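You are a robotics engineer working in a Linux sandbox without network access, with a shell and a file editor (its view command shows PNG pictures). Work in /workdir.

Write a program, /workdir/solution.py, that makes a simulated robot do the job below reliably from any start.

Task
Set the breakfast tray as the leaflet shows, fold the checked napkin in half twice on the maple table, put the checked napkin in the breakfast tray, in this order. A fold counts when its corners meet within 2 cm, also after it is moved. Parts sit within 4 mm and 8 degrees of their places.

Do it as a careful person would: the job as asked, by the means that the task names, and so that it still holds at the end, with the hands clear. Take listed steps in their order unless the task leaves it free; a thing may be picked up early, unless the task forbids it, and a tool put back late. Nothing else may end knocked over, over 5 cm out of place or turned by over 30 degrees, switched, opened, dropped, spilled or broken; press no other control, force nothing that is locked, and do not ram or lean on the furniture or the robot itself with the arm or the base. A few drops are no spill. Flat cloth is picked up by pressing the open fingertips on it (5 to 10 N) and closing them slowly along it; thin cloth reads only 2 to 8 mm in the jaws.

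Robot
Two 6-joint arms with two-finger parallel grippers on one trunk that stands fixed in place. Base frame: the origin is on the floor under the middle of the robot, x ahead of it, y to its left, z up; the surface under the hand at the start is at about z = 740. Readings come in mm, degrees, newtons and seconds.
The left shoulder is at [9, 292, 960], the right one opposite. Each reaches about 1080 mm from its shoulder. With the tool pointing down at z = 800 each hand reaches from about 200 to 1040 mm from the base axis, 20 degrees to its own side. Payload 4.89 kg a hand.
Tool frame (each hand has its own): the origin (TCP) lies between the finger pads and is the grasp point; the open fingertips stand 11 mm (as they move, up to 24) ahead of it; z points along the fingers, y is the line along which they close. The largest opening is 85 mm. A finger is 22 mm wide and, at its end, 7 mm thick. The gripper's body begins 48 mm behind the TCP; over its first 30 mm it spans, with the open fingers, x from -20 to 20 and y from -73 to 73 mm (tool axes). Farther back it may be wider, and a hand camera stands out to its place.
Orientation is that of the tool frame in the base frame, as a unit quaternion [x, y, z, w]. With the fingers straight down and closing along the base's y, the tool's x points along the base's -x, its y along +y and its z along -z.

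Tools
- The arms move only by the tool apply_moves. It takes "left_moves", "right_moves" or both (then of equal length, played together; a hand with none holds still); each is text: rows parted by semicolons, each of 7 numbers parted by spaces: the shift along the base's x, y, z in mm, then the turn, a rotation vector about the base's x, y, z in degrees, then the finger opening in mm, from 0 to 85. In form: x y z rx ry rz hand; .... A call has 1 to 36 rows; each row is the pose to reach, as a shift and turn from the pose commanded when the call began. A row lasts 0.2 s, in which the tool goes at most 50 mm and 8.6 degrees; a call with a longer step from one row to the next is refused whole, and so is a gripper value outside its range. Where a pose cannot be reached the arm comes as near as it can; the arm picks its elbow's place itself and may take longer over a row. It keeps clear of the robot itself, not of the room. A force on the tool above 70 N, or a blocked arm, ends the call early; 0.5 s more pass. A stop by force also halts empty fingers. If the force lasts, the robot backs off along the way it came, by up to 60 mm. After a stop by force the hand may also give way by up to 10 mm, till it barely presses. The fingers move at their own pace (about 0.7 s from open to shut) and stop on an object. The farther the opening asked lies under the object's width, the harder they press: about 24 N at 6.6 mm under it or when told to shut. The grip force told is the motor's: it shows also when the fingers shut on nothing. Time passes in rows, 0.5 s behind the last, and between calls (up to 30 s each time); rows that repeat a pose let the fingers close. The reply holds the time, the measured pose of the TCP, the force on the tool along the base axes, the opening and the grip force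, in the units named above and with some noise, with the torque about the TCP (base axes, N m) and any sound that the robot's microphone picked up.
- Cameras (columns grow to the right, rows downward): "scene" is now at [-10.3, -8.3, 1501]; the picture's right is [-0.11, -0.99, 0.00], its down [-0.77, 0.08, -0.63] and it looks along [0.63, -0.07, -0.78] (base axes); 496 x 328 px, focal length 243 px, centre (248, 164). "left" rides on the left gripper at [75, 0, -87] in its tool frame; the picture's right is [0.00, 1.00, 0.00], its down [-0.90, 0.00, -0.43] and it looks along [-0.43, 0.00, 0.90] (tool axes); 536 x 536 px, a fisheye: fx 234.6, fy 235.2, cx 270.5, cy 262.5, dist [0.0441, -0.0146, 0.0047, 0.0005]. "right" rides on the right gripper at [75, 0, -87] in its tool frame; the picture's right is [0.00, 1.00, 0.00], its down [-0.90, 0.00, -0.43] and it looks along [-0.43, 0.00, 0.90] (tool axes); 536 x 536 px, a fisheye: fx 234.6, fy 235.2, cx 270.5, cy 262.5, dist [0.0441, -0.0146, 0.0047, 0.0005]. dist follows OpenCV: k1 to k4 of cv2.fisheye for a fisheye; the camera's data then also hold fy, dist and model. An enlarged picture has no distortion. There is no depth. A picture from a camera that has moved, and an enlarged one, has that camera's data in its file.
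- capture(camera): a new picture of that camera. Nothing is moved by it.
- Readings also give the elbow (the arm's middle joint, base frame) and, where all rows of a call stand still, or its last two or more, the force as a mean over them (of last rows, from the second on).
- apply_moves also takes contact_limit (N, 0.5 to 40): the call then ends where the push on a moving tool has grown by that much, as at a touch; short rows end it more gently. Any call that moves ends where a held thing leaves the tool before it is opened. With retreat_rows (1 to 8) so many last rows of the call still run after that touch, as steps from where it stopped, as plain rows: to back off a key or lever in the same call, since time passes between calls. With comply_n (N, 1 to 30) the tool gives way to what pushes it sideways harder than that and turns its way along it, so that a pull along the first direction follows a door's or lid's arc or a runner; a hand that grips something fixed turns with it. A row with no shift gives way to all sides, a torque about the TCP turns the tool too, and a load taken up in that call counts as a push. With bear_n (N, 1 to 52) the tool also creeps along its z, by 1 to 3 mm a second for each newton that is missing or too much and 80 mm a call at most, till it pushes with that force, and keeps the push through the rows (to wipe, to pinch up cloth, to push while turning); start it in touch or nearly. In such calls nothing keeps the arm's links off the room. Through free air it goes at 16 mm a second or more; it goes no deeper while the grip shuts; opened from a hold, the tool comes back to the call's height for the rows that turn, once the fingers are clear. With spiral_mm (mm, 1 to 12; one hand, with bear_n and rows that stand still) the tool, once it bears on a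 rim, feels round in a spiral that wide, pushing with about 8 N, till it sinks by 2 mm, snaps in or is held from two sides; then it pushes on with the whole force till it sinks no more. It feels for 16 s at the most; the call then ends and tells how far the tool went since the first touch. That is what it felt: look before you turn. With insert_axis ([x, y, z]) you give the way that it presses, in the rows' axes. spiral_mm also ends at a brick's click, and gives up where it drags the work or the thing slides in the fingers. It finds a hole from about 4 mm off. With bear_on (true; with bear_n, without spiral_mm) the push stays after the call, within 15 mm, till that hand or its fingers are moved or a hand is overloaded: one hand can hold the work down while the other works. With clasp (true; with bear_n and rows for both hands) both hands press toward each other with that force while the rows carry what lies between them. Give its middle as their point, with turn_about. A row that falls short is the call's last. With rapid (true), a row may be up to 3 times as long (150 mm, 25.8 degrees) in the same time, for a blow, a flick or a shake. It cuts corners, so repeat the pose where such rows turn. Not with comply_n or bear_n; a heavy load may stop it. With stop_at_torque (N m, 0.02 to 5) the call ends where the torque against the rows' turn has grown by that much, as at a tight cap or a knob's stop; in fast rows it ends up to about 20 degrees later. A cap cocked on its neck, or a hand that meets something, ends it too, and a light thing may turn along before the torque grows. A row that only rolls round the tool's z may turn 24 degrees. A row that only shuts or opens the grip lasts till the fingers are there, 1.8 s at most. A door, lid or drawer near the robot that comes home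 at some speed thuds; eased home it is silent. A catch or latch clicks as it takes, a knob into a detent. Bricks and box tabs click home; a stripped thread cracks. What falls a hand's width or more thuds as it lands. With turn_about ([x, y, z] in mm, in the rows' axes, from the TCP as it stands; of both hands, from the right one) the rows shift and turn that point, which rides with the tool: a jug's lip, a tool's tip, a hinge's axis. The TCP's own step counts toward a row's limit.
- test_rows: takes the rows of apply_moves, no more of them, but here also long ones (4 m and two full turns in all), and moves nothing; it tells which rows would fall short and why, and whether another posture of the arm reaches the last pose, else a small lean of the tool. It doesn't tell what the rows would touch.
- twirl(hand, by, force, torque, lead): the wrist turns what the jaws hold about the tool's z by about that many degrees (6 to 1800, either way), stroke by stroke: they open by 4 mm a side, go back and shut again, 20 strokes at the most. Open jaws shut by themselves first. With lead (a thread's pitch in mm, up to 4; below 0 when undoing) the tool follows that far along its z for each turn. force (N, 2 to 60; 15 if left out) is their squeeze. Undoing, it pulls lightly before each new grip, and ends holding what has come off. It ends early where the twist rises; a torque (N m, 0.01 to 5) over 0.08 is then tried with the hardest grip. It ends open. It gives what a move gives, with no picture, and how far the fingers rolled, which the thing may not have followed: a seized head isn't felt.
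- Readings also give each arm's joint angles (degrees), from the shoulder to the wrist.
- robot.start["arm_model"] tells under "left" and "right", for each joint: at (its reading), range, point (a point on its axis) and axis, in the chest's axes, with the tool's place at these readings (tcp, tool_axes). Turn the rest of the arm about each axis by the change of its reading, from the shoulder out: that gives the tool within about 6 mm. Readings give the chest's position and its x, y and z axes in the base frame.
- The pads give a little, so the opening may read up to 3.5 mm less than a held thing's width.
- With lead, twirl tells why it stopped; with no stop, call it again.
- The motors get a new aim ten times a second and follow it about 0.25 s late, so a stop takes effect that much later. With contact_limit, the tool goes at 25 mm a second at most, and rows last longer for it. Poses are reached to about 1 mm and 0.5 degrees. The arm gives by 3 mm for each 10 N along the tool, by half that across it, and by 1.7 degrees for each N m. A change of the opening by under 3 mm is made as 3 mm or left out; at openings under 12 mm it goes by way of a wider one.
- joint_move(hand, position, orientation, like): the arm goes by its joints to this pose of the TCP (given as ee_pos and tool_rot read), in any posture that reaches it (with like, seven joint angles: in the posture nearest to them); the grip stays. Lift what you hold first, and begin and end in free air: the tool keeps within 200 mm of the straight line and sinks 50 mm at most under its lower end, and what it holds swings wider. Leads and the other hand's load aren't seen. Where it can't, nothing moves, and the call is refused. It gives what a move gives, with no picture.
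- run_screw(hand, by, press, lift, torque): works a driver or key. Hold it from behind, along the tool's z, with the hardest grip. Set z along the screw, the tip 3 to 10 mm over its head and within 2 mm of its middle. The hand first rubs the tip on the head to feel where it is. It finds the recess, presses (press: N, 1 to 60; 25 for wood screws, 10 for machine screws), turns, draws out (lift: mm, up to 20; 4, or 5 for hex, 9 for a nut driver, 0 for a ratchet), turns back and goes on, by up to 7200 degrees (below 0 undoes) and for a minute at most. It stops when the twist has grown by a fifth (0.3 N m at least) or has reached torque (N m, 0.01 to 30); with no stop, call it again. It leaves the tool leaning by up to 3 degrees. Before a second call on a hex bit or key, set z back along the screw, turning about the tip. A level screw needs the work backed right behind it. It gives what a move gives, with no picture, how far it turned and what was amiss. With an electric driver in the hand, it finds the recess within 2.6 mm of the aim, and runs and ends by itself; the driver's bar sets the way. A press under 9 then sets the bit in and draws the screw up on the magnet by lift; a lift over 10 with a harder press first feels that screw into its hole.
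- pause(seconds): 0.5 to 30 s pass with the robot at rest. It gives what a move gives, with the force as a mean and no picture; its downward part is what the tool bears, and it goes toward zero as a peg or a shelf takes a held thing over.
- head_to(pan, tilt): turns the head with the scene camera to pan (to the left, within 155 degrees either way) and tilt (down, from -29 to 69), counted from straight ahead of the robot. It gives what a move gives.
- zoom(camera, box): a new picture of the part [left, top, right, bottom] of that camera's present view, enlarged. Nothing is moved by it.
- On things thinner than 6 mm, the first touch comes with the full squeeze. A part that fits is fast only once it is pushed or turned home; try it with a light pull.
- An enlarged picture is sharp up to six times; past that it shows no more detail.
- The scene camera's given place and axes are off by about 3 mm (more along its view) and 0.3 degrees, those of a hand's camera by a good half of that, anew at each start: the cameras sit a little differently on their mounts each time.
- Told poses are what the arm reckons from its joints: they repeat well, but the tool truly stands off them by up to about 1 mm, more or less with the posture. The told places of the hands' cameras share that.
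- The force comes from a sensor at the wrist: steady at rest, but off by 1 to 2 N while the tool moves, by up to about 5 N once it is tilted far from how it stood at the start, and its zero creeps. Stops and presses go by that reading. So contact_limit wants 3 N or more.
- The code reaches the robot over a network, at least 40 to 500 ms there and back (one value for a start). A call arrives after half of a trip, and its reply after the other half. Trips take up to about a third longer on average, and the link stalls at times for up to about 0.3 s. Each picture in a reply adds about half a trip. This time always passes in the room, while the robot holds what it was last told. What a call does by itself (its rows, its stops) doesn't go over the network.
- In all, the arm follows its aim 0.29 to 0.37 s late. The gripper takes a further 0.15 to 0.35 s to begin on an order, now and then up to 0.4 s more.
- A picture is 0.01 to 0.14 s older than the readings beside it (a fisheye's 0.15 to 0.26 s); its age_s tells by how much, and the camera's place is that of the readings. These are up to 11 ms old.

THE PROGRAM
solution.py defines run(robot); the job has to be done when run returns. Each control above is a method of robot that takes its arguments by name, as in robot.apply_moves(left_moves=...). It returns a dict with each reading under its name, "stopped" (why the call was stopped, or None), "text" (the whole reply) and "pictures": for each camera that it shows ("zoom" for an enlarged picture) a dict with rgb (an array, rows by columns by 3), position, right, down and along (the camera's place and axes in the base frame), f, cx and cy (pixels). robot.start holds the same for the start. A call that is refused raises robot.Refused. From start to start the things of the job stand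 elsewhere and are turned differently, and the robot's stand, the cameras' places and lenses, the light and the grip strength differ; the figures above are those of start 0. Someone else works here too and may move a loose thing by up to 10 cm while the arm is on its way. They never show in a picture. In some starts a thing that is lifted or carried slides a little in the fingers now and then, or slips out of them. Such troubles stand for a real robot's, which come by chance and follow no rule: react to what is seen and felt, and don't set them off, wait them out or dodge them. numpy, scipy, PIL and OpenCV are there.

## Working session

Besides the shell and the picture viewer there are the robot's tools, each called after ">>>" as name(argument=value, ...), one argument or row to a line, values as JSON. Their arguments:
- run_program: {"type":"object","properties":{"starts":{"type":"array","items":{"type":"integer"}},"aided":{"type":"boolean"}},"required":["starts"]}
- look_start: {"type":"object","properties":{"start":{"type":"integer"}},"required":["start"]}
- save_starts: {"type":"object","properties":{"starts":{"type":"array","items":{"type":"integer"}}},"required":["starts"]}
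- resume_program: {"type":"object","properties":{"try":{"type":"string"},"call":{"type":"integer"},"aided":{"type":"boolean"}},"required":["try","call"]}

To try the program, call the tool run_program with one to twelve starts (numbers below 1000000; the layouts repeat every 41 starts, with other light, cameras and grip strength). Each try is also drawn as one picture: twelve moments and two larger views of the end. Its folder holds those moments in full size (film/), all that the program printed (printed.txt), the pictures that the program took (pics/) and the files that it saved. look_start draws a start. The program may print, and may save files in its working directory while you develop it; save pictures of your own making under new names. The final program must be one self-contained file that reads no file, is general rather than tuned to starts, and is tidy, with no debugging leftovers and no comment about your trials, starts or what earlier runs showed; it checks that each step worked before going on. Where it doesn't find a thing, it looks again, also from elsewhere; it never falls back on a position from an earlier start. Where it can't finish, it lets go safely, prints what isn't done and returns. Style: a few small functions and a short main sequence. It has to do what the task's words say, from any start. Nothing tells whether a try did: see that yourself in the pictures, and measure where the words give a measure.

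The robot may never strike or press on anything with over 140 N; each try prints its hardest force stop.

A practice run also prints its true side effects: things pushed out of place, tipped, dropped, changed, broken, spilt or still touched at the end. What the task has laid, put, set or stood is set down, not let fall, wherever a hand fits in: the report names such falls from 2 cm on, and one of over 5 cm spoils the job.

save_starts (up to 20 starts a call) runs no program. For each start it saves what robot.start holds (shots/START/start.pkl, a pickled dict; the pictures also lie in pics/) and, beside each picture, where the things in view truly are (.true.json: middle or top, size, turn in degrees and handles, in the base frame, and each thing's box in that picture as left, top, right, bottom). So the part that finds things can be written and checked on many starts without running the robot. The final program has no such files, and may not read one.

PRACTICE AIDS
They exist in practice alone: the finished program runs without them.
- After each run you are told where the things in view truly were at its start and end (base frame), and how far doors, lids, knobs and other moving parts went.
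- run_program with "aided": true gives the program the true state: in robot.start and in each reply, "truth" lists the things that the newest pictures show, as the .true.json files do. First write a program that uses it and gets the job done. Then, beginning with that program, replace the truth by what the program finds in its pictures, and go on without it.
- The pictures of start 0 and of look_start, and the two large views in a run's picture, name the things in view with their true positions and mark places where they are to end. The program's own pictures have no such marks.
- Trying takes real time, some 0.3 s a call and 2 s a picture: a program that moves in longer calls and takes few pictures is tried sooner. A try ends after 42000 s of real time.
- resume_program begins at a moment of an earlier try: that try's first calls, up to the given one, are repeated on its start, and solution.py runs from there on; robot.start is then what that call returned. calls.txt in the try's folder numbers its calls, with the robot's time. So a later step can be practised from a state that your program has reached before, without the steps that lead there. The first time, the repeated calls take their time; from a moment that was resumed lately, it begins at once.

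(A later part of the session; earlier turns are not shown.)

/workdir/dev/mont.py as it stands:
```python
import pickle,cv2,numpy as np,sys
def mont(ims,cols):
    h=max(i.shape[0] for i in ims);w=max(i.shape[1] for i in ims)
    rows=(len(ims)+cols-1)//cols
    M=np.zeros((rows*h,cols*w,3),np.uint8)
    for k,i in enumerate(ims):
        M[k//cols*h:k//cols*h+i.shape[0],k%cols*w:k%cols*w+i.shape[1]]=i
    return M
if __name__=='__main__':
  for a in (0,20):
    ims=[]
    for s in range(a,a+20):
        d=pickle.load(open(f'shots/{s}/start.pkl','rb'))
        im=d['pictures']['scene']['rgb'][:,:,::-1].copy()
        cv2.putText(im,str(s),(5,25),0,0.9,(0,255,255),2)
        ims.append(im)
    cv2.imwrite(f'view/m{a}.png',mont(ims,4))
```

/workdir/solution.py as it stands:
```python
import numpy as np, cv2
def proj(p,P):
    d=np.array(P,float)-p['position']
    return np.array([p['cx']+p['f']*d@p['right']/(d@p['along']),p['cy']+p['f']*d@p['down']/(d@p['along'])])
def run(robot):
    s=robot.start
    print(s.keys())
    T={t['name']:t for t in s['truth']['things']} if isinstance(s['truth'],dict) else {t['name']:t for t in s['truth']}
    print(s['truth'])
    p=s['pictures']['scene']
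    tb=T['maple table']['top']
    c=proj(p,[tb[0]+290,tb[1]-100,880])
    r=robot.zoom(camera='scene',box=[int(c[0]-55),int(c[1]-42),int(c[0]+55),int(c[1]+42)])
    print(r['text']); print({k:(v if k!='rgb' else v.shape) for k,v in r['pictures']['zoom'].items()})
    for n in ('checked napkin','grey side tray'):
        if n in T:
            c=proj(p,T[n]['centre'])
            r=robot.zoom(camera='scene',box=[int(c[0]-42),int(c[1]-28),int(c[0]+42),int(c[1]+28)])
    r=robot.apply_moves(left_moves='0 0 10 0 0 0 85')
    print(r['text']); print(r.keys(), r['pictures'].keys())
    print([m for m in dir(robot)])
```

>>> run_program(
  starts=[0,1,4],
  aided=true,
)

```text
start 0: the program ran to its end; ended at 1 s after 4 calls; force stops 0; side effects: none; picture: runs/003_start0/film.png
truly, at the start (base frame, mm): breakfast tray middle [704.0, -436.0, 751.0], turned -14.0 degrees; egg cup middle [717.0, 141.0, 766.0], turned -87.0 degrees; boiled egg middle [826.0, 148.0, 772.0], turned -87.0 degrees; egg cup middle [720.0, 61.0, 766.0], turned -87.0 degrees; boiled egg middle [830.0, 68.0, 772.0], turned -87.0 degrees; small salt shaker middle [635.0, 58.0, 772.0], turned -87.0 degrees; small pepper shaker middle [632.0, 137.0, 772.0], turned -87.0 degrees; checked napkin middle [800.0, -199.0, 763.0], its own corners [[850.0, -143.0, 749.0], [838.0, -255.0, 741.0], [856.0, -261.0, 741.0], [728.0, -199.0, 741.0]], 20% lying open; maple table top [722.0, -90.0, 740.0], turned -90.0 degrees; breakfast tray top [694.0, -474.0, 745.0], turned -14.0 degrees; grey side tray middle [737.0, 142.0, 749.0], turned -87.0 degrees
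truly, at the end (base frame, mm): breakfast tray middle [704.0, -436.0, 751.0], turned -14.0 degrees; egg cup middle [717.0, 141.0, 766.0], turned -87.0 degrees; boiled egg middle [826.0, 148.0, 772.0], turned -87.0 degrees; egg cup middle [720.0, 61.0, 766.0], turned -87.0 degrees; boiled egg middle [830.0, 68.0, 772.0], turned -87.0 degrees; small salt shaker middle [635.0, 58.0, 772.0], turned -87.0 degrees; small pepper shaker middle [632.0, 137.0, 772.0], turned -87.0 degrees; checked napkin middle [800.0, -199.0, 763.0], its own corners [[850.0, -143.0, 749.0], [838.0, -255.0, 741.0], [856.0, -261.0, 741.0], [728.0, -199.0, 741.0]], 20% lying open; maple table top [722.0, -90.0, 740.0], turned -90.0 degrees; breakfast tray top [694.0, -474.0, 745.0], turned -14.0 degrees; grey side tray middle [737.0, 142.0, 749.0], turned -87.0 degrees
': 806.0, 'own_corners': [[850.0, -143.0, 749.0], [838.0, -255.0, 741.0], [856.0, -261.0, 741.0], [728.0, -199.0, 741.0]], 'lies_open': 0.2}, {'name': 'maple table', 'top': [722.0, -90.0, 740.0], 'size': [1280.0, 780.0], 'yaw': -90.0}, {'name': 'breakfast tray', 'top': [694.0, -474.0, 745.0], 'size': [236.0, 238.0], 'yaw': -14.0}, {'name': 'grey side tray', 'centre': [737.0, 142.0, 749.0], 'size': [280.0, 330.0, 18.0], 'yaw': -87.0, 'tilt': 0, 'foot_top_z': [740.0, 758.0]}]
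3.90 times; it has an f, cx and cy of its own
{'position': array([ -10.3,   -8.3, 1501. ]), 'right': array([-0.1091, -0.994 ,  0.    ]), 'down': array([-0.7709,  0.0846, -0.6313]), 'along': array([ 0.6275, -0.0689, -0.7755]), 'f': 950.0, 'cx': 193.3, 'cy': 511.5, 'age_s': 0.03, 'rgb': (328, 496, 3)}
time_s: 1.3
left_ee_pos: [555.2, 78.2, 1070.8]
left_tool_rot: [0.0, 1.0, 0.0, 0.0]
left_ft_force: [0.5, 0.2, 0.2]
left_wrist_torque: [-0.02, 0.05, 0.01]
left_gripper_width: 85.2
left_grip_force: 0.2
left_joint angles: [21.7, 13.5, 0.0, 85.4, 98.9, 90.0, 21.8]
left_elbow: [150.1, 377.1, 1372.9]
right_ee_pos: [517.7, -428.3, 1040.8]
right_tool_rot: [0.001, 1.0, 0.001, 0.0]
right_ft_force: [0.4, -0.1, 0.1]
right_wrist_torque: [0.01, 0.06, 0.0]
right_gripper_width: 85.2
right_grip_force: 0.0
right_joint angles: [-18.1, -5.6, 0.0, 110.4, 104.8, 89.9, -18.0]
right_elbow: [23.0, -401.0, 1382.9]
left joints allow a turn about the tool's z of: [190.0, -150.0]
chest position: [-0.2, 0.1, 960.0]
chest axes: [[1.0, 0.0, 0.0], [0.0, 1.0, 0.0], [0.0, 0.0, 1.0]]
head pan, tilt: [-6.3, 50.9]
dict_keys(['stopped', 'text', 'time_s', 'left_ee_pos', 'left_tool_rot', 'left_ft_force', 'left_wrist_torque', 'left_gripper_width', 'left_grip_force', 'left_joint angles', 'left_elbow', 'right_ee_pos', 'right_tool_rot', 'right_ft_force', 'right_wrist_torque', 'right_gripper_width', 'right_grip_force', 'right_joint angles', 'right_elbow', "left joints allow a turn about the tool's z of", 'chest position', 'chest axes', 'head pan, tilt', 'truth', 'pictures']) dict_keys([])
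['Refused', '__class__', '__delattr__', '__dict__', '__dir__', '__doc__', '__eq__', '__firstlineno__', '__format__', '__ge__', '__getattr__', '__getattribute__', '__getstate__', '__gt__', '__hash__', '__init__', '__init_subclass__', '__le__', '__lt__', '__module__', '__ne__', '__new__', '__reduce__', '__reduce_ex__', '__repr__', '__setattr__', '__sizeof__', '__static_attributes__', '__str__', '__subclasshook__', '__weakref__', '_answer', '_n', 'start']

start 1: the program ran to its end; ended at 2 s after 4 calls; force stops 0; side effects: none; picture: runs/003_start1/film.png
truly, at the start (base frame, mm): breakfast tray middle [684.0, -299.0, 751.0], turned -56.0 degrees; egg cup middle [718.0, 228.0, 766.0], turned -88.0 degrees; boiled egg middle [828.0, 234.0, 772.0], turned -88.0 degrees; egg cup middle [722.0, 148.0, 766.0], turned -88.0 degrees; boiled egg middle [832.0, 154.0, 772.0], turned -88.0 degrees; small salt shaker middle [637.0, 144.0, 772.0], turned -88.0 degrees; small pepper shaker middle [633.0, 224.0, 772.0], turned -88.0 degrees; checked napkin middle [735.0, -46.0, 763.0], its own corners [[808.0, 9.0, 760.0], [773.0, -103.0, 742.0], [769.0, -98.0, 754.0], [650.0, 22.0, 741.0]], 22% lying open; maple table top [722.0, 10.0, 740.0], turned -90.0 degrees; breakfast tray top [652.0, -321.0, 745.0], turned -56.0 degrees; grey side tray middle [738.0, 228.0, 749.0], turned -88.0 degrees; teal t-shirt middle [706.0, 549.0, 777.0], its own corners (two of the hem, then the upper outer ends) [[623.0, 540.0, 746.0], [693.0, 554.0, 745.0], [752.0, 452.0, 745.0], [647.0, 624.0, 745.0]], the middle of its top edge [794.0, 524.0, 746.0], 20% lying open; small white wash tub middle [707.0, 535.0, 782.0], turned -90.0 degrees
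truly, at the end (base frame, mm): breakfast tray middle [684.0, -299.0, 751.0], turned -56.0 degrees; egg cup middle [718.0, 228.0, 766.0], turned -88.0 degrees; boiled egg middle [828.0, 234.0, 772.0], turned -88.0 degrees; egg cup middle [722.0, 148.0, 766.0], turned -88.0 degrees; boiled egg middle [832.0, 154.0, 772.0], turned -88.0 degrees; small salt shaker middle [637.0, 144.0, 772.0], turned -88.0 degrees; small pepper shaker middle [633.0, 224.0, 772.0], turned -88.0 degrees; checked napkin middle [735.0, -46.0, 763.0], its own corners [[808.0, 9.0, 760.0], [773.0, -103.0, 742.0], [769.0, -98.0, 754.0], [650.0, 22.0, 741.0]], 22% lying open; maple table top [722.0, 10.0, 740.0], turned -90.0 degrees; breakfast tray top [652.0, -321.0, 745.0], turned -56.0 degrees; grey side tray middle [738.0, 228.0, 749.0], turned -88.0 degrees; teal t-shirt middle [706.0, 549.0, 777.0], its own corners (two of the hem, then the upper outer ends) [[623.0, 540.0, 746.0], [693.0, 554.0, 745.0], [752.0, 452.0, 745.0], [647.0, 624.0, 745.0]], the middle of its top edge [794.0, 524.0, 746.0], 20% lying open; small white wash tub middle [707.0, 535.0, 782.0], turned -90.0 degrees
: 'teal t-shirt', 'centre': [706.0, 549.0, 777.0], 'corners': [[753.0, 436.0, 757.0], [816.0, 530.0, 747.0], [631.0, 640.0, 760.0], [600.0, 597.0, 745.0]], 'top_z': 859.0, 'own_corners': [[623.0, 540.0, 746.0], [693.0, 554.0, 745.0], [752.0, 452.0, 745.0], [647.0, 624.0, 745.0]], 'lies_open': 0.2, 'neck': [794.0, 524.0, 746.0]}, {'name': 'small white wash tub', 'centre': [707.0, 535.0, 782.0], 'size': [220.0, 260.0, 85.0], 'yaw': -90.0, 'tilt': 0, 'foot_top_z': [740.0, 825.0]}]
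3.90 times; it has an f, cx and cy of its own
{'position': array([  -9.9,    1.7, 1500.8]), 'right': array([ 0.0211, -0.9998,  0.    ]), 'down': array([-0.7764, -0.0164, -0.6301]), 'along': array([ 0.6299,  0.0133, -0.7765]), 'f': 998.7, 'cx': 150.4, 'cy': 523.2, 'age_s': 0.046, 'rgb': (328, 496, 3)}
time_s: 1.7
left_ee_pos: [701.7, 290.7, 1040.0]
left_tool_rot: [0.001, 1.0, 0.0, 0.0]
left_ft_force: [0.1, 0.0, -0.5]
left_wrist_torque: [-0.01, 0.01, 0.0]
left_gripper_width: 85.1
left_grip_force: 0.1
left_joint angles: [-0.4, 21.5, 0.0, 79.4, 100.8, 90.0, -0.5]
left_elbow: [216.1, 414.0, 1356.0]
right_ee_pos: [621.0, -303.5, 989.8]
right_tool_rot: [0.0, 1.0, 0.0, 0.0]
right_ft_force: [0.0, -0.3, 0.4]
right_wrist_torque: [0.05, 0.01, 0.0]
right_gripper_width: 85.1
right_grip_force: 0.0
right_joint angles: [-1.8, 12.5, 0.0, 98.9, 111.4, 90.0, -1.7]
right_elbow: [152.0, -415.9, 1374.9]
left joints allow a turn about the tool's z of: [170.0, -170.0]
chest position: [0.1, 0.1, 960.0]
chest axes: [[1.0, 0.0, 0.0], [0.0, 1.0, 0.0], [0.0, 0.0, 1.0]]
head pan, tilt: [1.2, 50.9]
dict_keys(['stopped', 'text', 'time_s', 'left_ee_pos', 'left_tool_rot', 'left_ft_force', 'left_wrist_torque', 'left_gripper_width', 'left_grip_force', 'left_joint angles', 'left_elbow', 'right_ee_pos', 'right_tool_rot', 'right_ft_force', 'right_wrist_torque', 'right_gripper_width', 'right_grip_force', 'right_joint angles', 'right_elbow', "left joints allow a turn about the tool's z of", 'chest position', 'chest axes', 'head pan, tilt', 'truth', 'pictures']) dict_keys([])
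['Refused', '__class__', '__delattr__', '__dict__', '__dir__', '__doc__', '__eq__', '__firstlineno__', '__format__', '__ge__', '__getattr__', '__getattribute__', '__getstate__', '__gt__', '__hash__', '__init__', '__init_subclass__', '__le__', '__lt__', '__module__', '__ne__', '__new__', '__reduce__', '__reduce_ex__', '__repr__', '__setattr__', '__sizeof__', '__static_attributes__', '__str__', '__subclasshook__', '__weakref__', '_answer', '_n', 'start']

start 4: the program ran to its end; ended at 2 s after 3 calls; force stops 0; side effects: none; picture: runs/003_start4/film.png
truly, at the start (base frame, mm): breakfast tray middle [866.0, -555.0, 751.0], turned 88.0 degrees; egg cup middle [718.0, 153.0, 766.0], turned -91.0 degrees; boiled egg middle [828.0, 153.0, 772.0], turned -91.0 degrees; egg cup middle [717.0, 73.0, 766.0], turned -91.0 degrees; boiled egg middle [827.0, 73.0, 772.0], turned -91.0 degrees; small salt shaker middle [632.0, 74.0, 772.0], turned -91.0 degrees; small pepper shaker middle [633.0, 154.0, 772.0], turned -91.0 degrees; checked napkin middle [811.0, -218.0, 762.0], its own corners [[839.0, -160.0, 744.0], [849.0, -270.0, 741.0], [836.0, -302.0, 765.0], [739.0, -212.0, 744.0]], 21% lying open; maple table top [722.0, -90.0, 740.0], turned -90.0 degrees; breakfast tray top [905.0, -556.0, 745.0], turned 88.0 degrees; teal t-shirt middle [706.0, 449.0, 777.0], its own corners (two of the hem, then the upper outer ends) [[623.0, 440.0, 746.0], [693.0, 454.0, 745.0], [752.0, 352.0, 745.0], [647.0, 524.0, 745.0]], the middle of its top edge [794.0, 424.0, 746.0], 20% lying open; small white wash tub middle [707.0, 435.0, 782.0], turned -90.0 degrees
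truly, at the end (base frame, mm): breakfast tray middle [866.0, -555.0, 751.0], turned 88.0 degrees; egg cup middle [718.0, 153.0, 766.0], turned -91.0 degrees; boiled egg middle [828.0, 153.0, 772.0], turned -91.0 degrees; egg cup middle [717.0, 73.0, 766.0], turned -91.0 degrees; boiled egg middle [827.0, 73.0, 772.0], turned -91.0 degrees; small salt shaker middle [632.0, 74.0, 772.0], turned -91.0 degrees; small pepper shaker middle [633.0, 154.0, 772.0], turned -91.0 degrees; checked napkin middle [811.0, -218.0, 762.0], its own corners [[839.0, -160.0, 744.0], [849.0, -270.0, 741.0], [836.0, -302.0, 765.0], [739.0, -212.0, 744.0]], 21% lying open; maple table top [722.0, -90.0, 740.0], turned -90.0 degrees; breakfast tray top [905.0, -556.0, 745.0], turned 88.0 degrees; teal t-shirt middle [706.0, 449.0, 777.0], its own corners (two of the hem, then the upper outer ends) [[623.0, 440.0, 746.0], [693.0, 454.0, 745.0], [752.0, 352.0, 745.0], [647.0, 524.0, 745.0]], the middle of its top edge [794.0, 424.0, 746.0], 20% lying open; small white wash tub middle [707.0, 435.0, 782.0], turned -90.0 degrees
 t-shirt', 'centre': [706.0, 449.0, 777.0], 'corners': [[753.0, 336.0, 757.0], [816.0, 430.0, 747.0], [631.0, 540.0, 760.0], [600.0, 497.0, 745.0]], 'top_z': 859.0, 'own_corners': [[623.0, 440.0, 746.0], [693.0, 454.0, 745.0], [752.0, 352.0, 745.0], [647.0, 524.0, 745.0]], 'lies_open': 0.2, 'neck': [794.0, 424.0, 746.0]}, {'name': 'small white wash tub', 'centre': [707.0, 435.0, 782.0], 'size': [220.0, 260.0, 85.0], 'yaw': -90.0, 'tilt': 0, 'foot_top_z': [740.0, 825.0]}]
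3.90 times; it has an f, cx and cy of its own
{'position': array([ -12.3,  -10.3, 1498.7]), 'right': array([-0.138 , -0.9904,  0.    ]), 'down': array([-0.7872,  0.1097, -0.6068]), 'along': array([ 0.601 , -0.0838, -0.7948]), 'f': 882.1, 'cx': 220.7, 'cy': 519.3, 'age_s': 0.03, 'rgb': (328, 496, 3)}
time_s: 1.9
left_ee_pos: [443.1, 517.4, 1024.2]
left_tool_rot: [0.0, 1.0, 0.0, 0.0]
left_ft_force: [0.5, 0.0, 0.1]
left_wrist_torque: [0.0, 0.07, -0.02]
left_gripper_width: 85.2
left_grip_force: 0.1
left_joint angles: [-34.1, -14.4, 0.0, 120.0, 105.6, 90.0, -34.1]
left_elbow: [-24.0, 355.0, 1372.0]
right_ee_pos: [622.6, -410.6, 1053.1]
right_tool_rot: [0.001, 1.0, 0.0, 0.0]
right_ft_force: [0.0, -0.3, 0.0]
right_wrist_torque: [0.05, -0.01, 0.0]
right_gripper_width: 85.2
right_grip_force: 0.0
right_joint angles: [-12.8, 8.6, 0.0, 93.9, 102.6, 90.0, -12.7]
right_elbow: [123.1, -427.1, 1380.2]
left joints allow a turn about the tool's z of: [140.0, -210.0]
chest position: [-0.0, 0.1, 959.9]
chest axes: [[1.0, 0.0, 0.0], [0.0, 1.0, 0.0], [0.0, 0.0, 1.0]]
head pan, tilt: [-7.9, 52.6]
dict_keys(['stopped', 'text', 'time_s', 'left_ee_pos', 'left_tool_rot', 'left_ft_force', 'left_wrist_torque', 'left_gripper_width', 'left_grip_force', 'left_joint angles', 'left_elbow', 'right_ee_pos', 'right_tool_rot', 'right_ft_force', 'right_wrist_torque', 'right_gripper_width', 'right_grip_force', 'right_joint angles', 'right_elbow', "left joints allow a turn about the tool's z of", 'chest position', 'chest axes', 'head pan, tilt', 'truth', 'pictures']) dict_keys([])
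['Refused', '__class__', '__delattr__', '__dict__', '__dir__', '__doc__', '__eq__', '__firstlineno__', '__format__', '__ge__', '__getattr__', '__getattribute__', '__getstate__', '__gt__', '__hash__', '__init__', '__init_subclass__', '__le__', '__lt__', '__module__', '__ne__', '__new__', '__reduce__', '__reduce_ex__', '__repr__', '__setattr__', '__sizeof__', '__static_attributes__', '__str__', '__subclasshook__', '__weakref__', '_answer', '_n', 'start']
```

```bash
cd /workdir; ls -R runs/003_start0; cat runs/003_start0/calls.txt; python3 -c "
import cv2,glob,sys
sys.path.insert(0,'dev')
from mont import mont
ims=[cv2.resize(cv2.imread(f),None,fx=2,fy=2,interpolation=cv2.INTER_CUBIC) for f in sorted(glob.glob('runs/003_start[01]/pics/*zoom*.png'))]
cv2.imwrite('view/a.png',mont([ims[i] for i in (0,3,1,2)],2))
"
```

```text
runs/003_start0:
calls.txt
film
film.png
pics
printed.txt
solution.py

runs/003_start0/film:
00_0s.png
01_0s.png
02_0s.png
03_0s.png
04_0s.png
05_0s.png
06_1s.png
07_1s.png
08_1s.png
09_1s.png
10_1s.png
11_1s.png

runs/003_start0/pics:
000_left.json
000_left.png
000_right.json
000_right.png
000_scene.json
000_scene.png
001_zoom.json
001_zoom.png
002_zoom.json
002_zoom.png
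003_zoom.json
003_zoom.png
1 0.1 s zoom
2 0.2 s zoom
3 0.3 s zoom
4 1.3 s apply_moves
```

View /workdir/view/a.png

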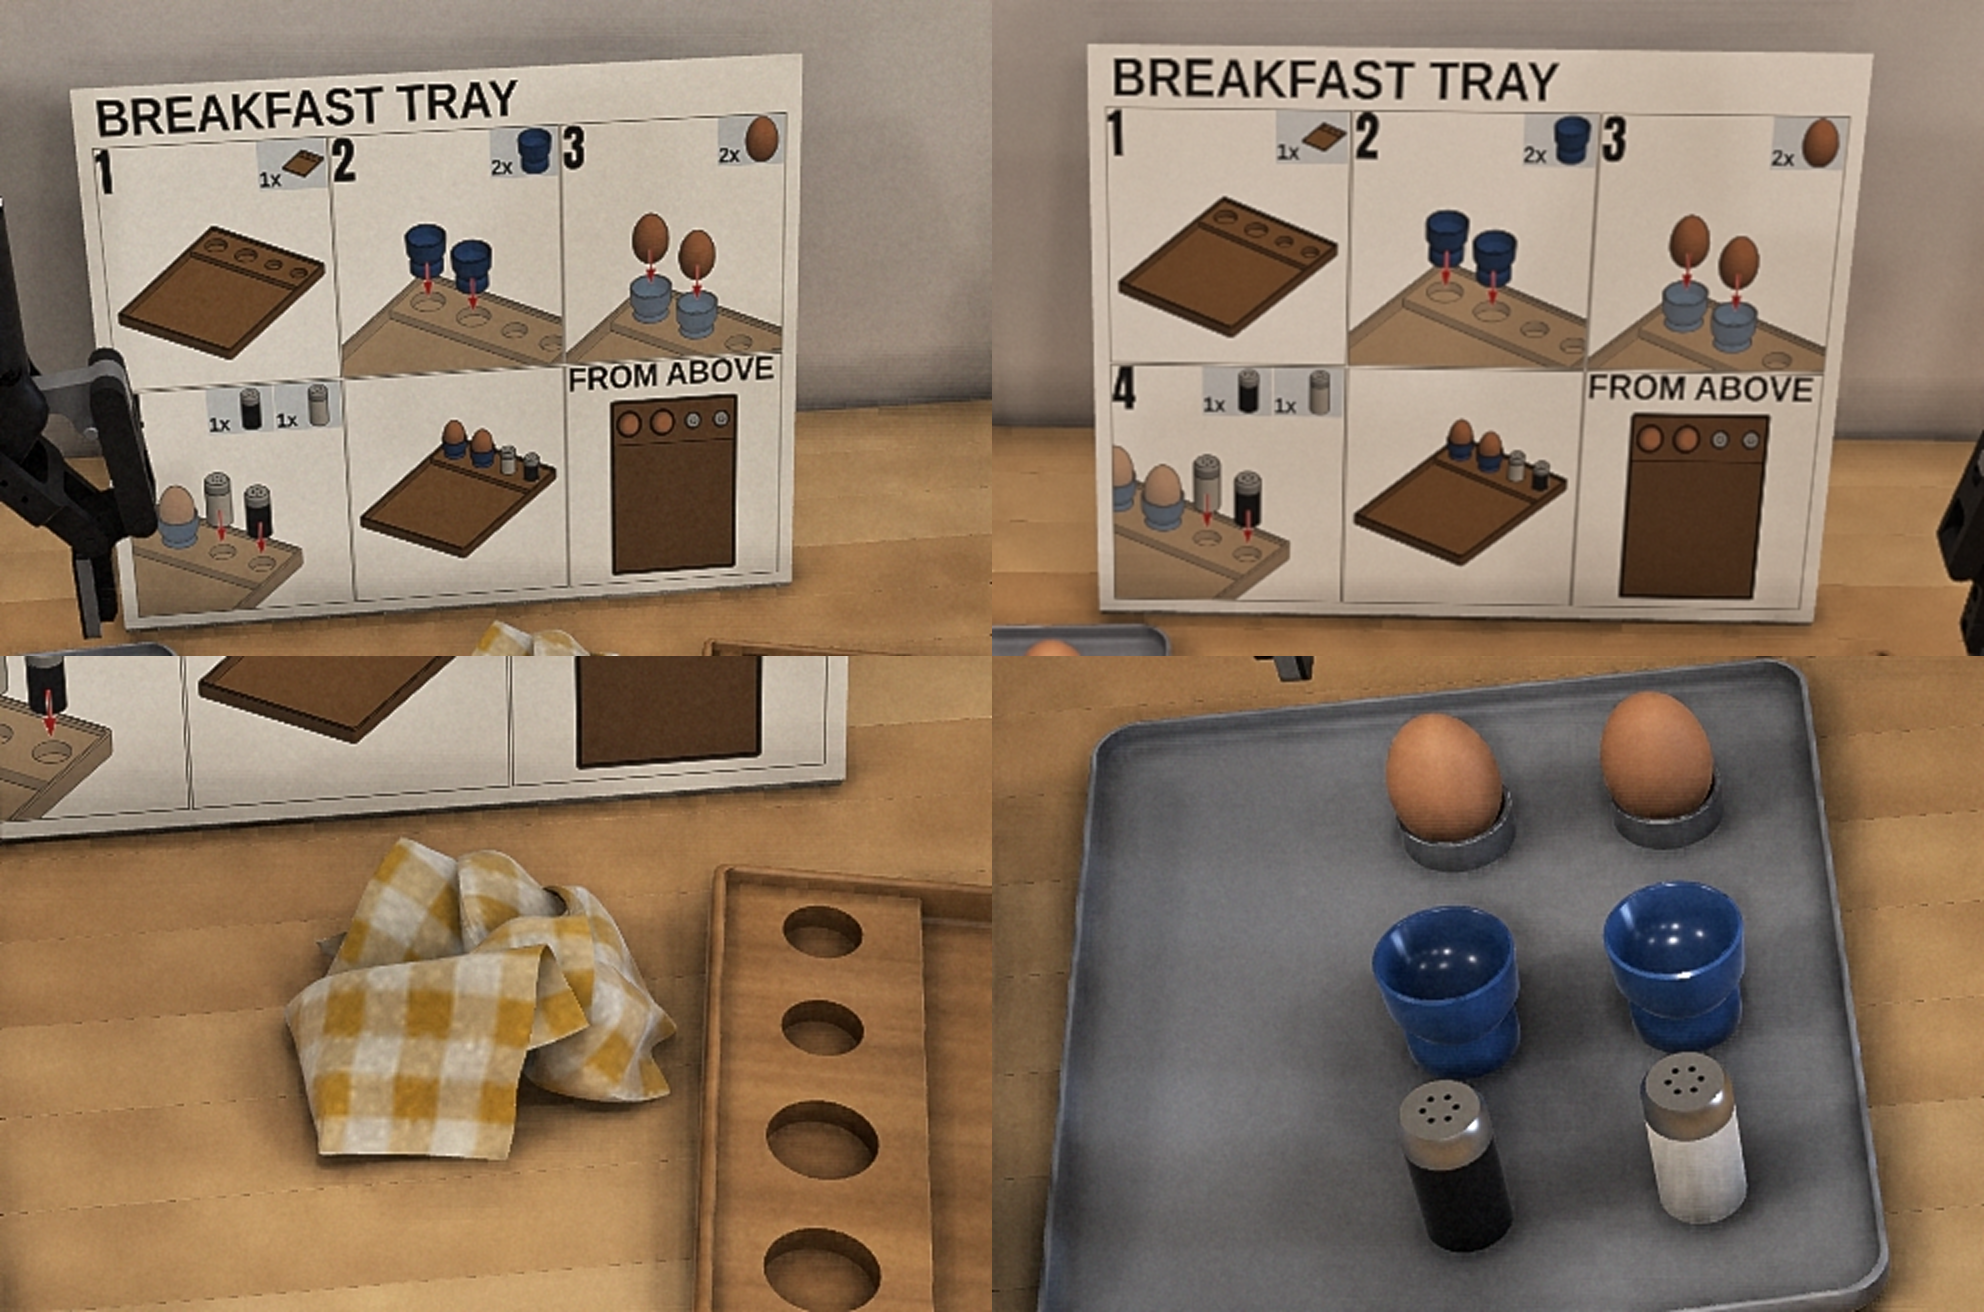

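View /workdir/runs/003_start0/film.png

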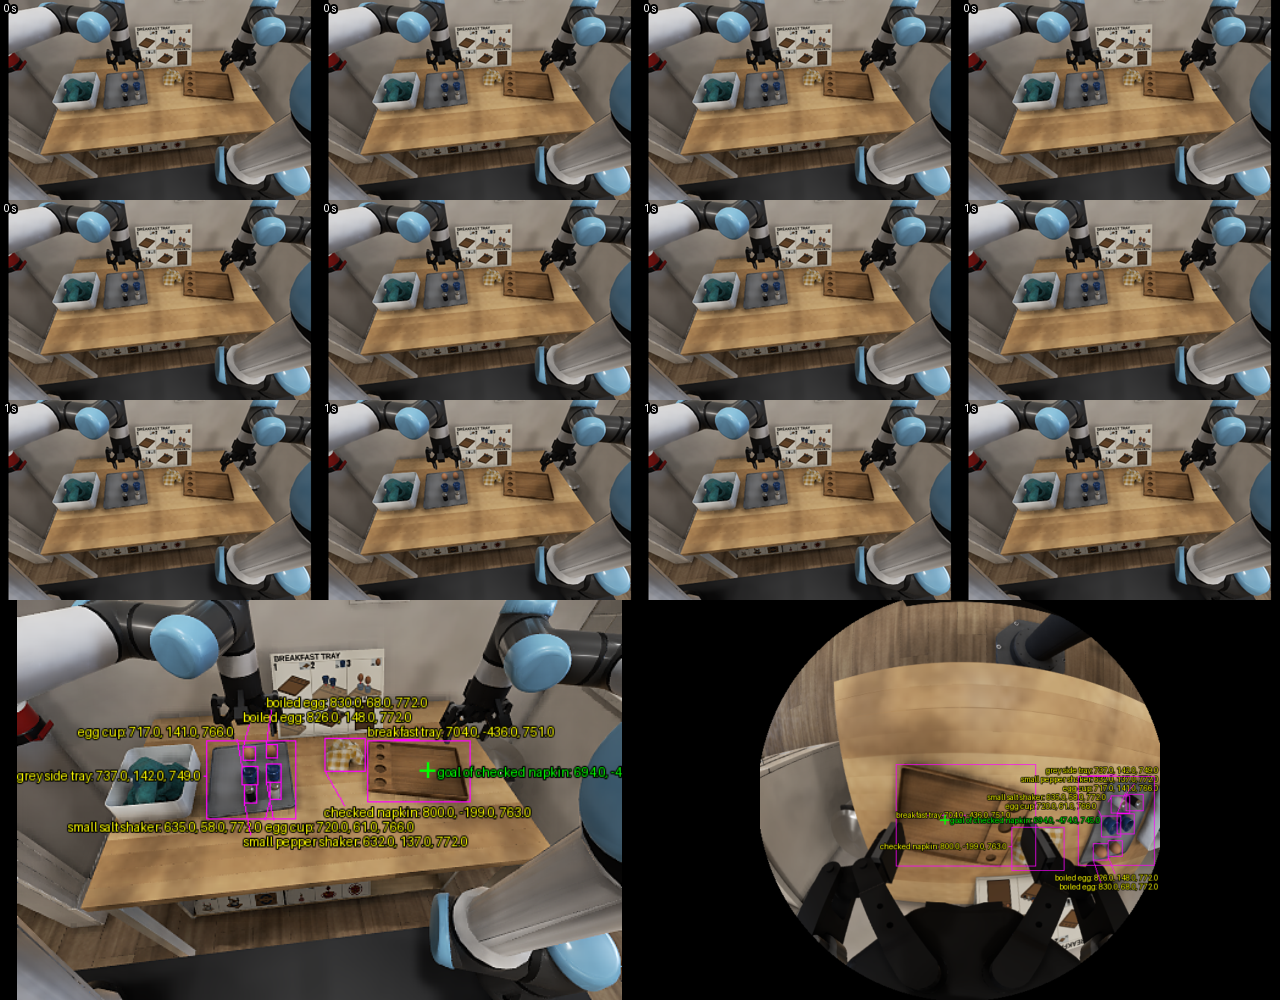

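```bash
cd /workdir; cat > dev/kin.py <<'E'
import numpy as np
from scipy.spatial.transform import Rotation as Rot
class Arm:
    def __init__(s,m,chest):
        k=[0,1,3,4,5,6]
        s.q0=np.radians(np.array(m['at'])[k]); s.lim=np.radians(np.array(m['range'])[k])
        s.pt=np.array(m['point'])[k]+chest; s.ax=np.array(m['axis'])[k]; s.ax/=np.linalg.norm(s.ax,axis=1)[:,None]
        s.tcp=np.array(m['tcp'])+chest; s.R0=Rot.from_matrix(np.array(m['tool_axes']).T).as_matrix()
    def fk(s,q):
        R=np.eye(3);t=np.zeros(3);P=[];A=[]
        for i in range(6):
            P.append(R@s.pt[i]+t);A.append(R@s.ax[i])
            Q=Rot.from_rotvec(s.ax[i]*(q[i]-s.q0[i])).as_matrix()
            t=t+R@(s.pt[i]-Q@s.pt[i]);R=R@Q
        return R@s.tcp+t,R@s.R0,np.array(P),np.array(A)
    def ik(s,p,R,q):
        q=q.copy()
        for it in range(60):
            p1,R1,P,A=s.fk(q)
            e=np.r_[p-p1,300*Rot.from_matrix(R@R1.T).as_rotvec()]
            if np.linalg.norm(e)<0.3: return q,True
            J=np.r_[np.cross(A,p1-P).T,300*A.T]
            d=np.linalg.solve(J.T@J+100*np.eye(6),J.T@e)
            q+=d*min(1,0.4/np.abs(d).max())
        return q,False
def tool(yaw,tilt=0):
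    return Rot.from_euler('ZY',[yaw,180-tilt],degrees=True).as_matrix()
E
cat > dev/reach.py <<'E'
import pickle,json,sys
sys.path.insert(0,'dev')
from kin import *
for s in range(40):
    d=pickle.load(open(f'shots/{s}/start.pkl','rb'))
    T=json.load(open(f'shots/{s}/pics/000_scene.true.json'))['things']
    am=d['arm_model']; br=np.array(am['right']['point'][0][:2]); bl=np.array(am['left']['point'][0][:2])
    tr=T[0]; a=np.radians(tr['yaw']); c=np.array(tr['centre'][:2])
    H=[c+np.array([[np.cos(a),-np.sin(a)],[np.sin(a),np.cos(a)]])@[x,120] for x in(-85,85)]
    P=[np.array(t['centre'][:2]) for t in T if any(k in t['name'] for k in('egg','shaker'))]
    print(s,br,d['chest position'],'parts R',[int(np.linalg.norm(p-br)) for p in P],'holes R',[int(np.linalg.norm(h-br)) for h in H],'L',[int(np.linalg.norm(h-bl)) for h in H], [h.round().tolist() for h in H])
A=Arm(am['right'],np.array(d['chest position']))
for tilt in (0,10,20,30,40):
  for r in range(850,1200,10):
    q,ok=A.ik(np.array([60+r,-420,780.]),tool(0,tilt),A.q0)
    if not ok or q[2]<np.radians(12): print(tilt,r-10);break
E
python3 dev/reach.py
```

```text
0 [  60. -420.] [-0.2, 0.1, 960.0] parts R [863, 953, 816, 911, 747, 798] holes R [602, 759] L [930, 1071] [[651.0, -299.0], [816.0, -340.0]]
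1 [  60. -420.] [0.1, 0.1, 960.0] parts R [923, 1008, 872, 962, 806, 862] holes R [723, 779] L [891, 1056] [[736.0, -161.0], [831.0, -302.0]]
2 [  60. -420.] [0.0, -0.0, 960.1] parts R [892, 978, 841, 932, 774, 829] holes R [643, 655] L [1180, 1062] [[683.0, -583.0], [715.0, -416.0]]
3 [  60. -420.] [-0.0, 0.1, 959.9] parts R [905, 992, 855, 947, 788, 842] holes R [917, 919] L [1237, 1348] [[978.0, -410.0], [966.0, -579.0]]
4 [  60. -420.] [-0.0, 0.1, 959.9] parts R [872, 958, 821, 911, 755, 811] holes R [716, 690] L [1257, 1122] [[743.0, -636.0], [749.0, -466.0]]
5 [  60. -420.] [-0.1, 0.2, 959.9] parts R [933, 1013, 877, 962, 816, 876] holes R [776, 697] L [1023, 1093] [[821.0, -264.0], [757.0, -422.0]]
6 [  60. -420.] [-0.1, -0.2, 960.0] parts R [939, 1021, 885, 971, 823, 881] holes R [675, 702] L [1148, 1037] [[729.0, -514.0], [759.0, -346.0]]
7 [  60. -420.] [0.1, 0.0, 959.9] parts R [854, 949, 814, 913, 739, 783] holes R [784, 614] L [1360, 1220] [[778.0, -736.0], [625.0, -662.0]]
8 [  60. -420.] [-0.0, 0.2, 959.8] parts R [803, 895, 758, 855, 687, 736] holes R [544, 507] L [1204, 1062] [[534.0, -687.0], [558.0, -519.0]]
9 [  60. -420.] [0.0, -0.0, 959.9] parts R [877, 964, 827, 918, 761, 816] holes R [799, 797] L [1132, 1250] [[859.0, -383.0], [847.0, -552.0]]
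10 [  60. -420.] [-0.2, -0.1, 960.0] parts R [931, 1011, 874, 958, 815, 876] holes R [785, 694] L [1057, 1110] [[836.0, -298.0], [754.0, -447.0]]
11 [  60. -420.] [-0.0, -0.1, 959.9] parts R [838, 931, 795, 892, 722, 770] holes R [693, 641] L [1300, 1156] [[685.0, -721.0], [688.0, -551.0]]
12 [  60. -420.] [0.1, -0.1, 960.0] parts R [830, 918, 782, 874, 713, 766] holes R [633, 792] L [1038, 1187] [[693.0, -403.0], [851.0, -467.0]]
13 [  60. -420.] [-0.1, 0.0, 960.1] parts R [879, 968, 831, 925, 762, 814] holes R [756, 780] L [1185, 1314] [[813.0, -497.0], [801.0, -666.0]]
14 [  60. -420.] [-0.1, -0.1, 960.0] parts R [832, 925, 789, 886, 716, 764] holes R [785, 793] L [1115, 1242] [[844.0, -374.0], [844.0, -544.0]]
15 [  60. -420.] [-0.0, -0.0, 959.9] parts R [843, 940, 805, 906, 729, 771] holes R [696, 838] L [1065, 1230] [[756.0, -387.0], [897.0, -482.0]]
16 [  60. -420.] [0.1, 0.1, 960.1] parts R [867, 949, 812, 899, 750, 809] holes R [593, 758] L [944, 1070] [[645.0, -322.0], [814.0, -340.0]]
17 [  60. -420.] [0.0, -0.0, 960.0] parts R [865, 957, 820, 916, 750, 798] holes R [533, 693] L [954, 986] [[592.0, -373.0], [742.0, -293.0]]
18 [  60. -420.] [-0.1, 0.1, 959.9] parts R [850, 941, 804, 899, 734, 785] holes R [610, 753] L [978, 1137] [[666.0, -348.0], [814.0, -433.0]]
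19 [  60. -420.] [0.1, -0.0, 960.1] parts R [860, 955, 820, 920, 746, 790] holes R [778, 665] L [1191, 1199] [[836.0, -485.0], [703.0, -592.0]]
20 [  60. -420.] [-0.1, -0.1, 959.9] parts R [882, 975, 839, 936, 767, 813] holes R [744, 820] L [1168, 1325] [[802.0, -482.0], [849.0, -646.0]]
21 [  60. -420.] [0.1, -0.0, 960.0] parts R [872, 960, 824, 917, 755, 808] holes R [762, 748] L [1073, 1189] [[818.0, -340.0], [803.0, -509.0]]
22 [  60. -420.] [0.0, 0.2, 960.0] parts R [872, 960, 824, 917, 755, 808] holes R [637, 777] L [962, 1123] [[688.0, -310.0], [837.0, -392.0]]
23 [  60. -420.] [-0.1, -0.0, 959.8] parts R [864, 960, 824, 924, 750, 793] holes R [630, 614] L [1159, 1018] [[674.0, -563.0], [674.0, -393.0]]
24 [  60. -420.] [0.0, 0.1, 960.0] parts R [875, 959, 823, 912, 759, 815] holes R [765, 741] L [1069, 1178] [[821.0, -332.0], [797.0, -500.0]]
25 [  60. -420.] [0.0, -0.0, 960.0] parts R [836, 926, 790, 885, 720, 770] holes R [660, 663] L [1160, 1274] [[709.0, -543.0], [659.0, -705.0]]
26 [  60. -420.] [-0.0, -0.0, 960.0] parts R [880, 971, 834, 929, 764, 813] holes R [764, 749] L [1089, 1202] [[822.0, -358.0], [802.0, -527.0]]
27 [  60. -420.] [-0.1, -0.2, 960.0] parts R [867, 950, 813, 901, 749, 807] holes R [689, 777] L [994, 1162] [[740.0, -306.0], [837.0, -445.0]]
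28 [  60. -420.] [-0.0, -0.0, 960.0] parts R [898, 989, 853, 949, 782, 831] holes R [576, 724] L [1019, 1037] [[636.0, -421.0], [779.0, -328.0]]
29 [  60. -420.] [-0.0, -0.1, 960.0] parts R [833, 923, 786, 880, 717, 768] holes R [714, 721] L [1278, 1170] [[729.0, -670.0], [776.0, -506.0]]
30 [  60. -420.] [-0.0, 0.1, 960.0] parts R [917, 1009, 873, 969, 801, 849] holes R [786, 623] L [1246, 1158] [[835.0, -556.0], [666.0, -568.0]]
31 [  60. -420.] [-0.1, 0.1, 960.1] parts R [869, 959, 822, 916, 753, 804] holes R [773, 648] L [1190, 1180] [[831.0, -487.0], [688.0, -580.0]]
32 [  60. -420.] [0.0, 0.1, 960.0] parts R [872, 960, 823, 916, 755, 808] holes R [788, 782] L [1119, 1235] [[847.0, -376.0], [832.0, -545.0]]
33 [  60. -420.] [-0.0, -0.0, 959.9] parts R [842, 933, 796, 892, 726, 776] holes R [782, 774] L [1127, 1242] [[842.0, -392.0], [822.0, -561.0]]
34 [  60. -420.] [0.1, 0.1, 960.1] parts R [872, 960, 824, 917, 755, 808] holes R [646, 636] L [1215, 1086] [[671.0, -630.0], [695.0, -462.0]]
35 [  60. -420.] [0.0, -0.1, 960.0] parts R [843, 933, 795, 890, 726, 777] holes R [786, 784] L [1227, 1333] [[839.0, -529.0], [795.0, -693.0]]
36 [  60. -420.] [0.0, -0.0, 959.9] parts R [893, 986, 850, 947, 777, 823] holes R [782, 612] L [1252, 1125] [[828.0, -569.0], [662.0, -531.0]]
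37 [  60. -420.] [-0.1, -0.1, 960.0] parts R [836, 928, 791, 888, 721, 770] holes R [629, 795] L [1035, 1171] [[689.0, -402.0], [855.0, -440.0]]
38 [  60. -420.] [0.0, -0.0, 959.8] parts R [896, 980, 843, 931, 779, 837] holes R [719, 663] L [1246, 1093] [[753.0, -617.0], [723.0, -449.0]]
39 [  60. -420.] [0.1, -0.1, 960.2] parts R [871, 959, 822, 914, 754, 807] holes R [743, 789] L [1057, 1209] [[799.0, -336.0], [846.0, -500.0]]
0 920
10 960
20 990
30 1030
40 1050
```

```bash
cd /workdir; cat > dev/lib.py <<'E'
import numpy as np, cv2, time, pickle
from scipy.spatial.transform import Rotation as Rot
HANDS=('left','right')
def V(*a): return np.array(a,float)
def tool(yaw,tilt=0):
    return Rot.from_euler('ZY',[yaw,180-tilt],degrees=True)
def project(p,P):
    d=np.asarray(P,float)-p['position']
    x,y,z=d@p['right'],d@p['down'],d@p['along']
    if p.get('model')=='fisheye':
        r=np.hypot(x,y)+1e-9; t=np.arctan2(r,z); k=p['dist']
        s=t*(1+k[0]*t**2+k[1]*t**4+k[2]*t**6+k[3]*t**8)/r
    else: s=1/z
    return np.stack([p['cx']+p['f']*x*s,p['cy']+p.get('fy',p['f'])*y*s],-1)
class Rig:
    def __init__(s,robot):
        s.robot=robot; s.r=robot.start; s.cams=dict(robot.start.get('pictures',{}))
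        s.grip={h:min(85,s.r[h+'_gripper_width']) for h in HANDS}
        s.sync()
    def sync(s):
        s.cmd={h:(s.pos(h),s.rot(h)) for h in HANDS}
    def pos(s,h): return np.array(s.r[h+'_ee_pos'],float)
    def rot(s,h): return Rot.from_quat(s.r[h+'_tool_rot'])
    def force(s,h): return np.array(s.r[h+'_ft_force'],float)
    def width(s,h): return s.r[h+'_gripper_width']
    def rows(s,poses,**kw):
        n=len(next(iter(poses.values())))
        for a in range(0,n,36):
            args={}
            for h,L in poses.items():
                p0,R0=s.cmd[h]
                args[h+'_moves']='; '.join(' '.join(f'{v:.2f}' for v in (*(p-p0),*(R*R0.inv()).as_rotvec(degrees=True),g)) for p,R,g in L[a:a+36])
            s.r=s.robot.apply_moves(**args,**kw)
            for h,L in poses.items():
                p,R,g=L[a:a+36][-1]; s.grip[h]=g; s.cmd[h]=(p,R)
                if s.r['stopped'] or 'bear_n' in kw or np.linalg.norm(p-s.pos(h))>5: s.cmd[h]=(s.pos(h),s.rot(h))
            if s.r['stopped']: return s.r['stopped']
    def go(s,step=40,turn=8,hold=0,left=None,right=None,**kw):
        """each hand: list of (p,R,g) waypoints; None keeps"""
        W={h:w if isinstance(w,list) else [w] for h,w in (('left',left),('right',right)) if w is not None}
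        cur={h:(*s.cmd[h],s.grip[h]) for h in W}; out={h:[] for h in W}
        for i in range(max(map(len,W.values()))):
            nxt={}
            for h in W:
                w=W[h][i] if i<len(W[h]) else ()
                w=tuple(w)+(None,)*(3-len(w))
                nxt[h]=tuple(c if v is None else v for v,c in zip(w,cur[h]))
            st=step[i] if isinstance(step,list) else step
            n=max(max(1,int(np.ceil(max(np.linalg.norm(nxt[h][0]-cur[h][0])/st,np.degrees((nxt[h][1]*cur[h][1].inv()).magnitude())/turn)))) for h in W)
            for h in W:
                (p,R,g),(p1,R1,g1)=cur[h],nxt[h]; rv=(R1*R.inv()).as_rotvec()
                out[h]+=[(p+(p1-p)*k/n,Rot.from_rotvec(rv*k/n)*R,g+(g1-g)*k/n) for k in range(1,n+1)]
            cur=nxt
        for h in W: out[h]+=[out[h][-1]]*hold
        return s.rows(out,**kw)
    def shot(s,cam):
        p=s.robot.capture(camera=cam); s.truth=p.get('truth'); s.cams[cam]=p['pictures'][cam]; return s.cams[cam]
    def camera(s,cam):
        p=dict(s.cams[cam])
        if cam in HANDS:
            R=s.rot(cam)
            p.update(position=s.pos(cam)+R.apply([75,0,-87]),right=R.apply([0,1,0]),down=R.apply([-.902,0,-.431]),along=R.apply([-.431,0,.902]))
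        return p
    def zoom(s,cam,P,radius):
        p=s.camera(cam); c=project(p,P); r=p['f']*radius/np.linalg.norm(P-p['position'])
        H,W=p['rgb'].shape[:2]; w=r*W/H
        box=[int(max(0,c[0]-w)),int(max(0,c[1]-r)),int(min(W,c[0]+w)),int(min(H,c[1]+r))]
        z=s.robot.zoom(camera=cam,box=box); s.truth=z.get('truth')
        return z['pictures']['zoom']
    def thing(s,name,k=0):
        L=[t for t in (getattr(s,'truth',None) or s.robot.start['truth']) if t['name']==name]
        return L[k] if len(L)>k else None
    def say(s,tag,h=None):
        print(tag,'t',s.r['time_s'],'stop',s.r['stopped'],*[f"| {h[0]} {s.r[h+'_ee_pos']} F{s.r[h+'_ft_force']} w{s.width(h)} g{s.r[h+'_grip_force']}" for h in ([h] if h else HANDS)])
E
cat > dev/e1.py <<'E'
def run(robot):
    g=Rig(robot)
    N=g.thing('checked napkin'); tr=g.thing('breakfast tray'); cup=g.thing('egg cup',1); egg=g.thing('boiled egg',1)
    a=np.radians(tr['yaw']); H=V(*tr['centre'])+V(-np.sin(a),np.cos(a),0)*120
    g.go(right=(H+V(-20,0,160),tool(0,0)),left=(V(500,300,1000),))
    g.shot('right'); z=g.zoom('right',H,140); print({k:(v if k!='rgb' else v.shape) for k,v in z.items()})
    g.go(right=(H+V(-100,0,160),tool(0,0)))
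    g.shot('right'); g.zoom('right',H,140)
    c=V(*cup['centre'])
    g.go(right=(c+V(-100,0,140),tool(0,0)))
    g.shot('right'); g.zoom('right',c,140); g.zoom('right',c,50);g.zoom('right',V(*egg['centre']),50)
    c=V(*N['centre'])
    g.go(right=(c+V(-60,0,140),tool(0,0)))
    g.shot('right'); g.zoom('right',c,120)
    g.go(right=(c+V(0,0,60),tool(0,0),40)); g.say('above','right')
    g.go(right=(V(c[0],c[1],745),),contact_limit=4); g.say('touch','right'); print(g.r['text'])
    g.go(right=(None,None,0),hold=5); g.say('shut','right')
    g.shot('right')
    g.go(right=[(g.pos('right')+V(0,0,200),),(V(600,-150,1150),)],hold=4); g.say('up','right')
    g.shot('scene'); print(g.thing('checked napkin')); g.zoom('scene',V(600,-150,1030),200)
    g.go(left=(V(560,100,1000),tool(-90,70)),hold=3); g.say('look')
    g.shot('left'); g.zoom('left',V(600,-150,1030),200); print(g.thing('checked napkin'))
E
cat dev/lib.py dev/e1.py > solution.py
```

```text
(no output)
```

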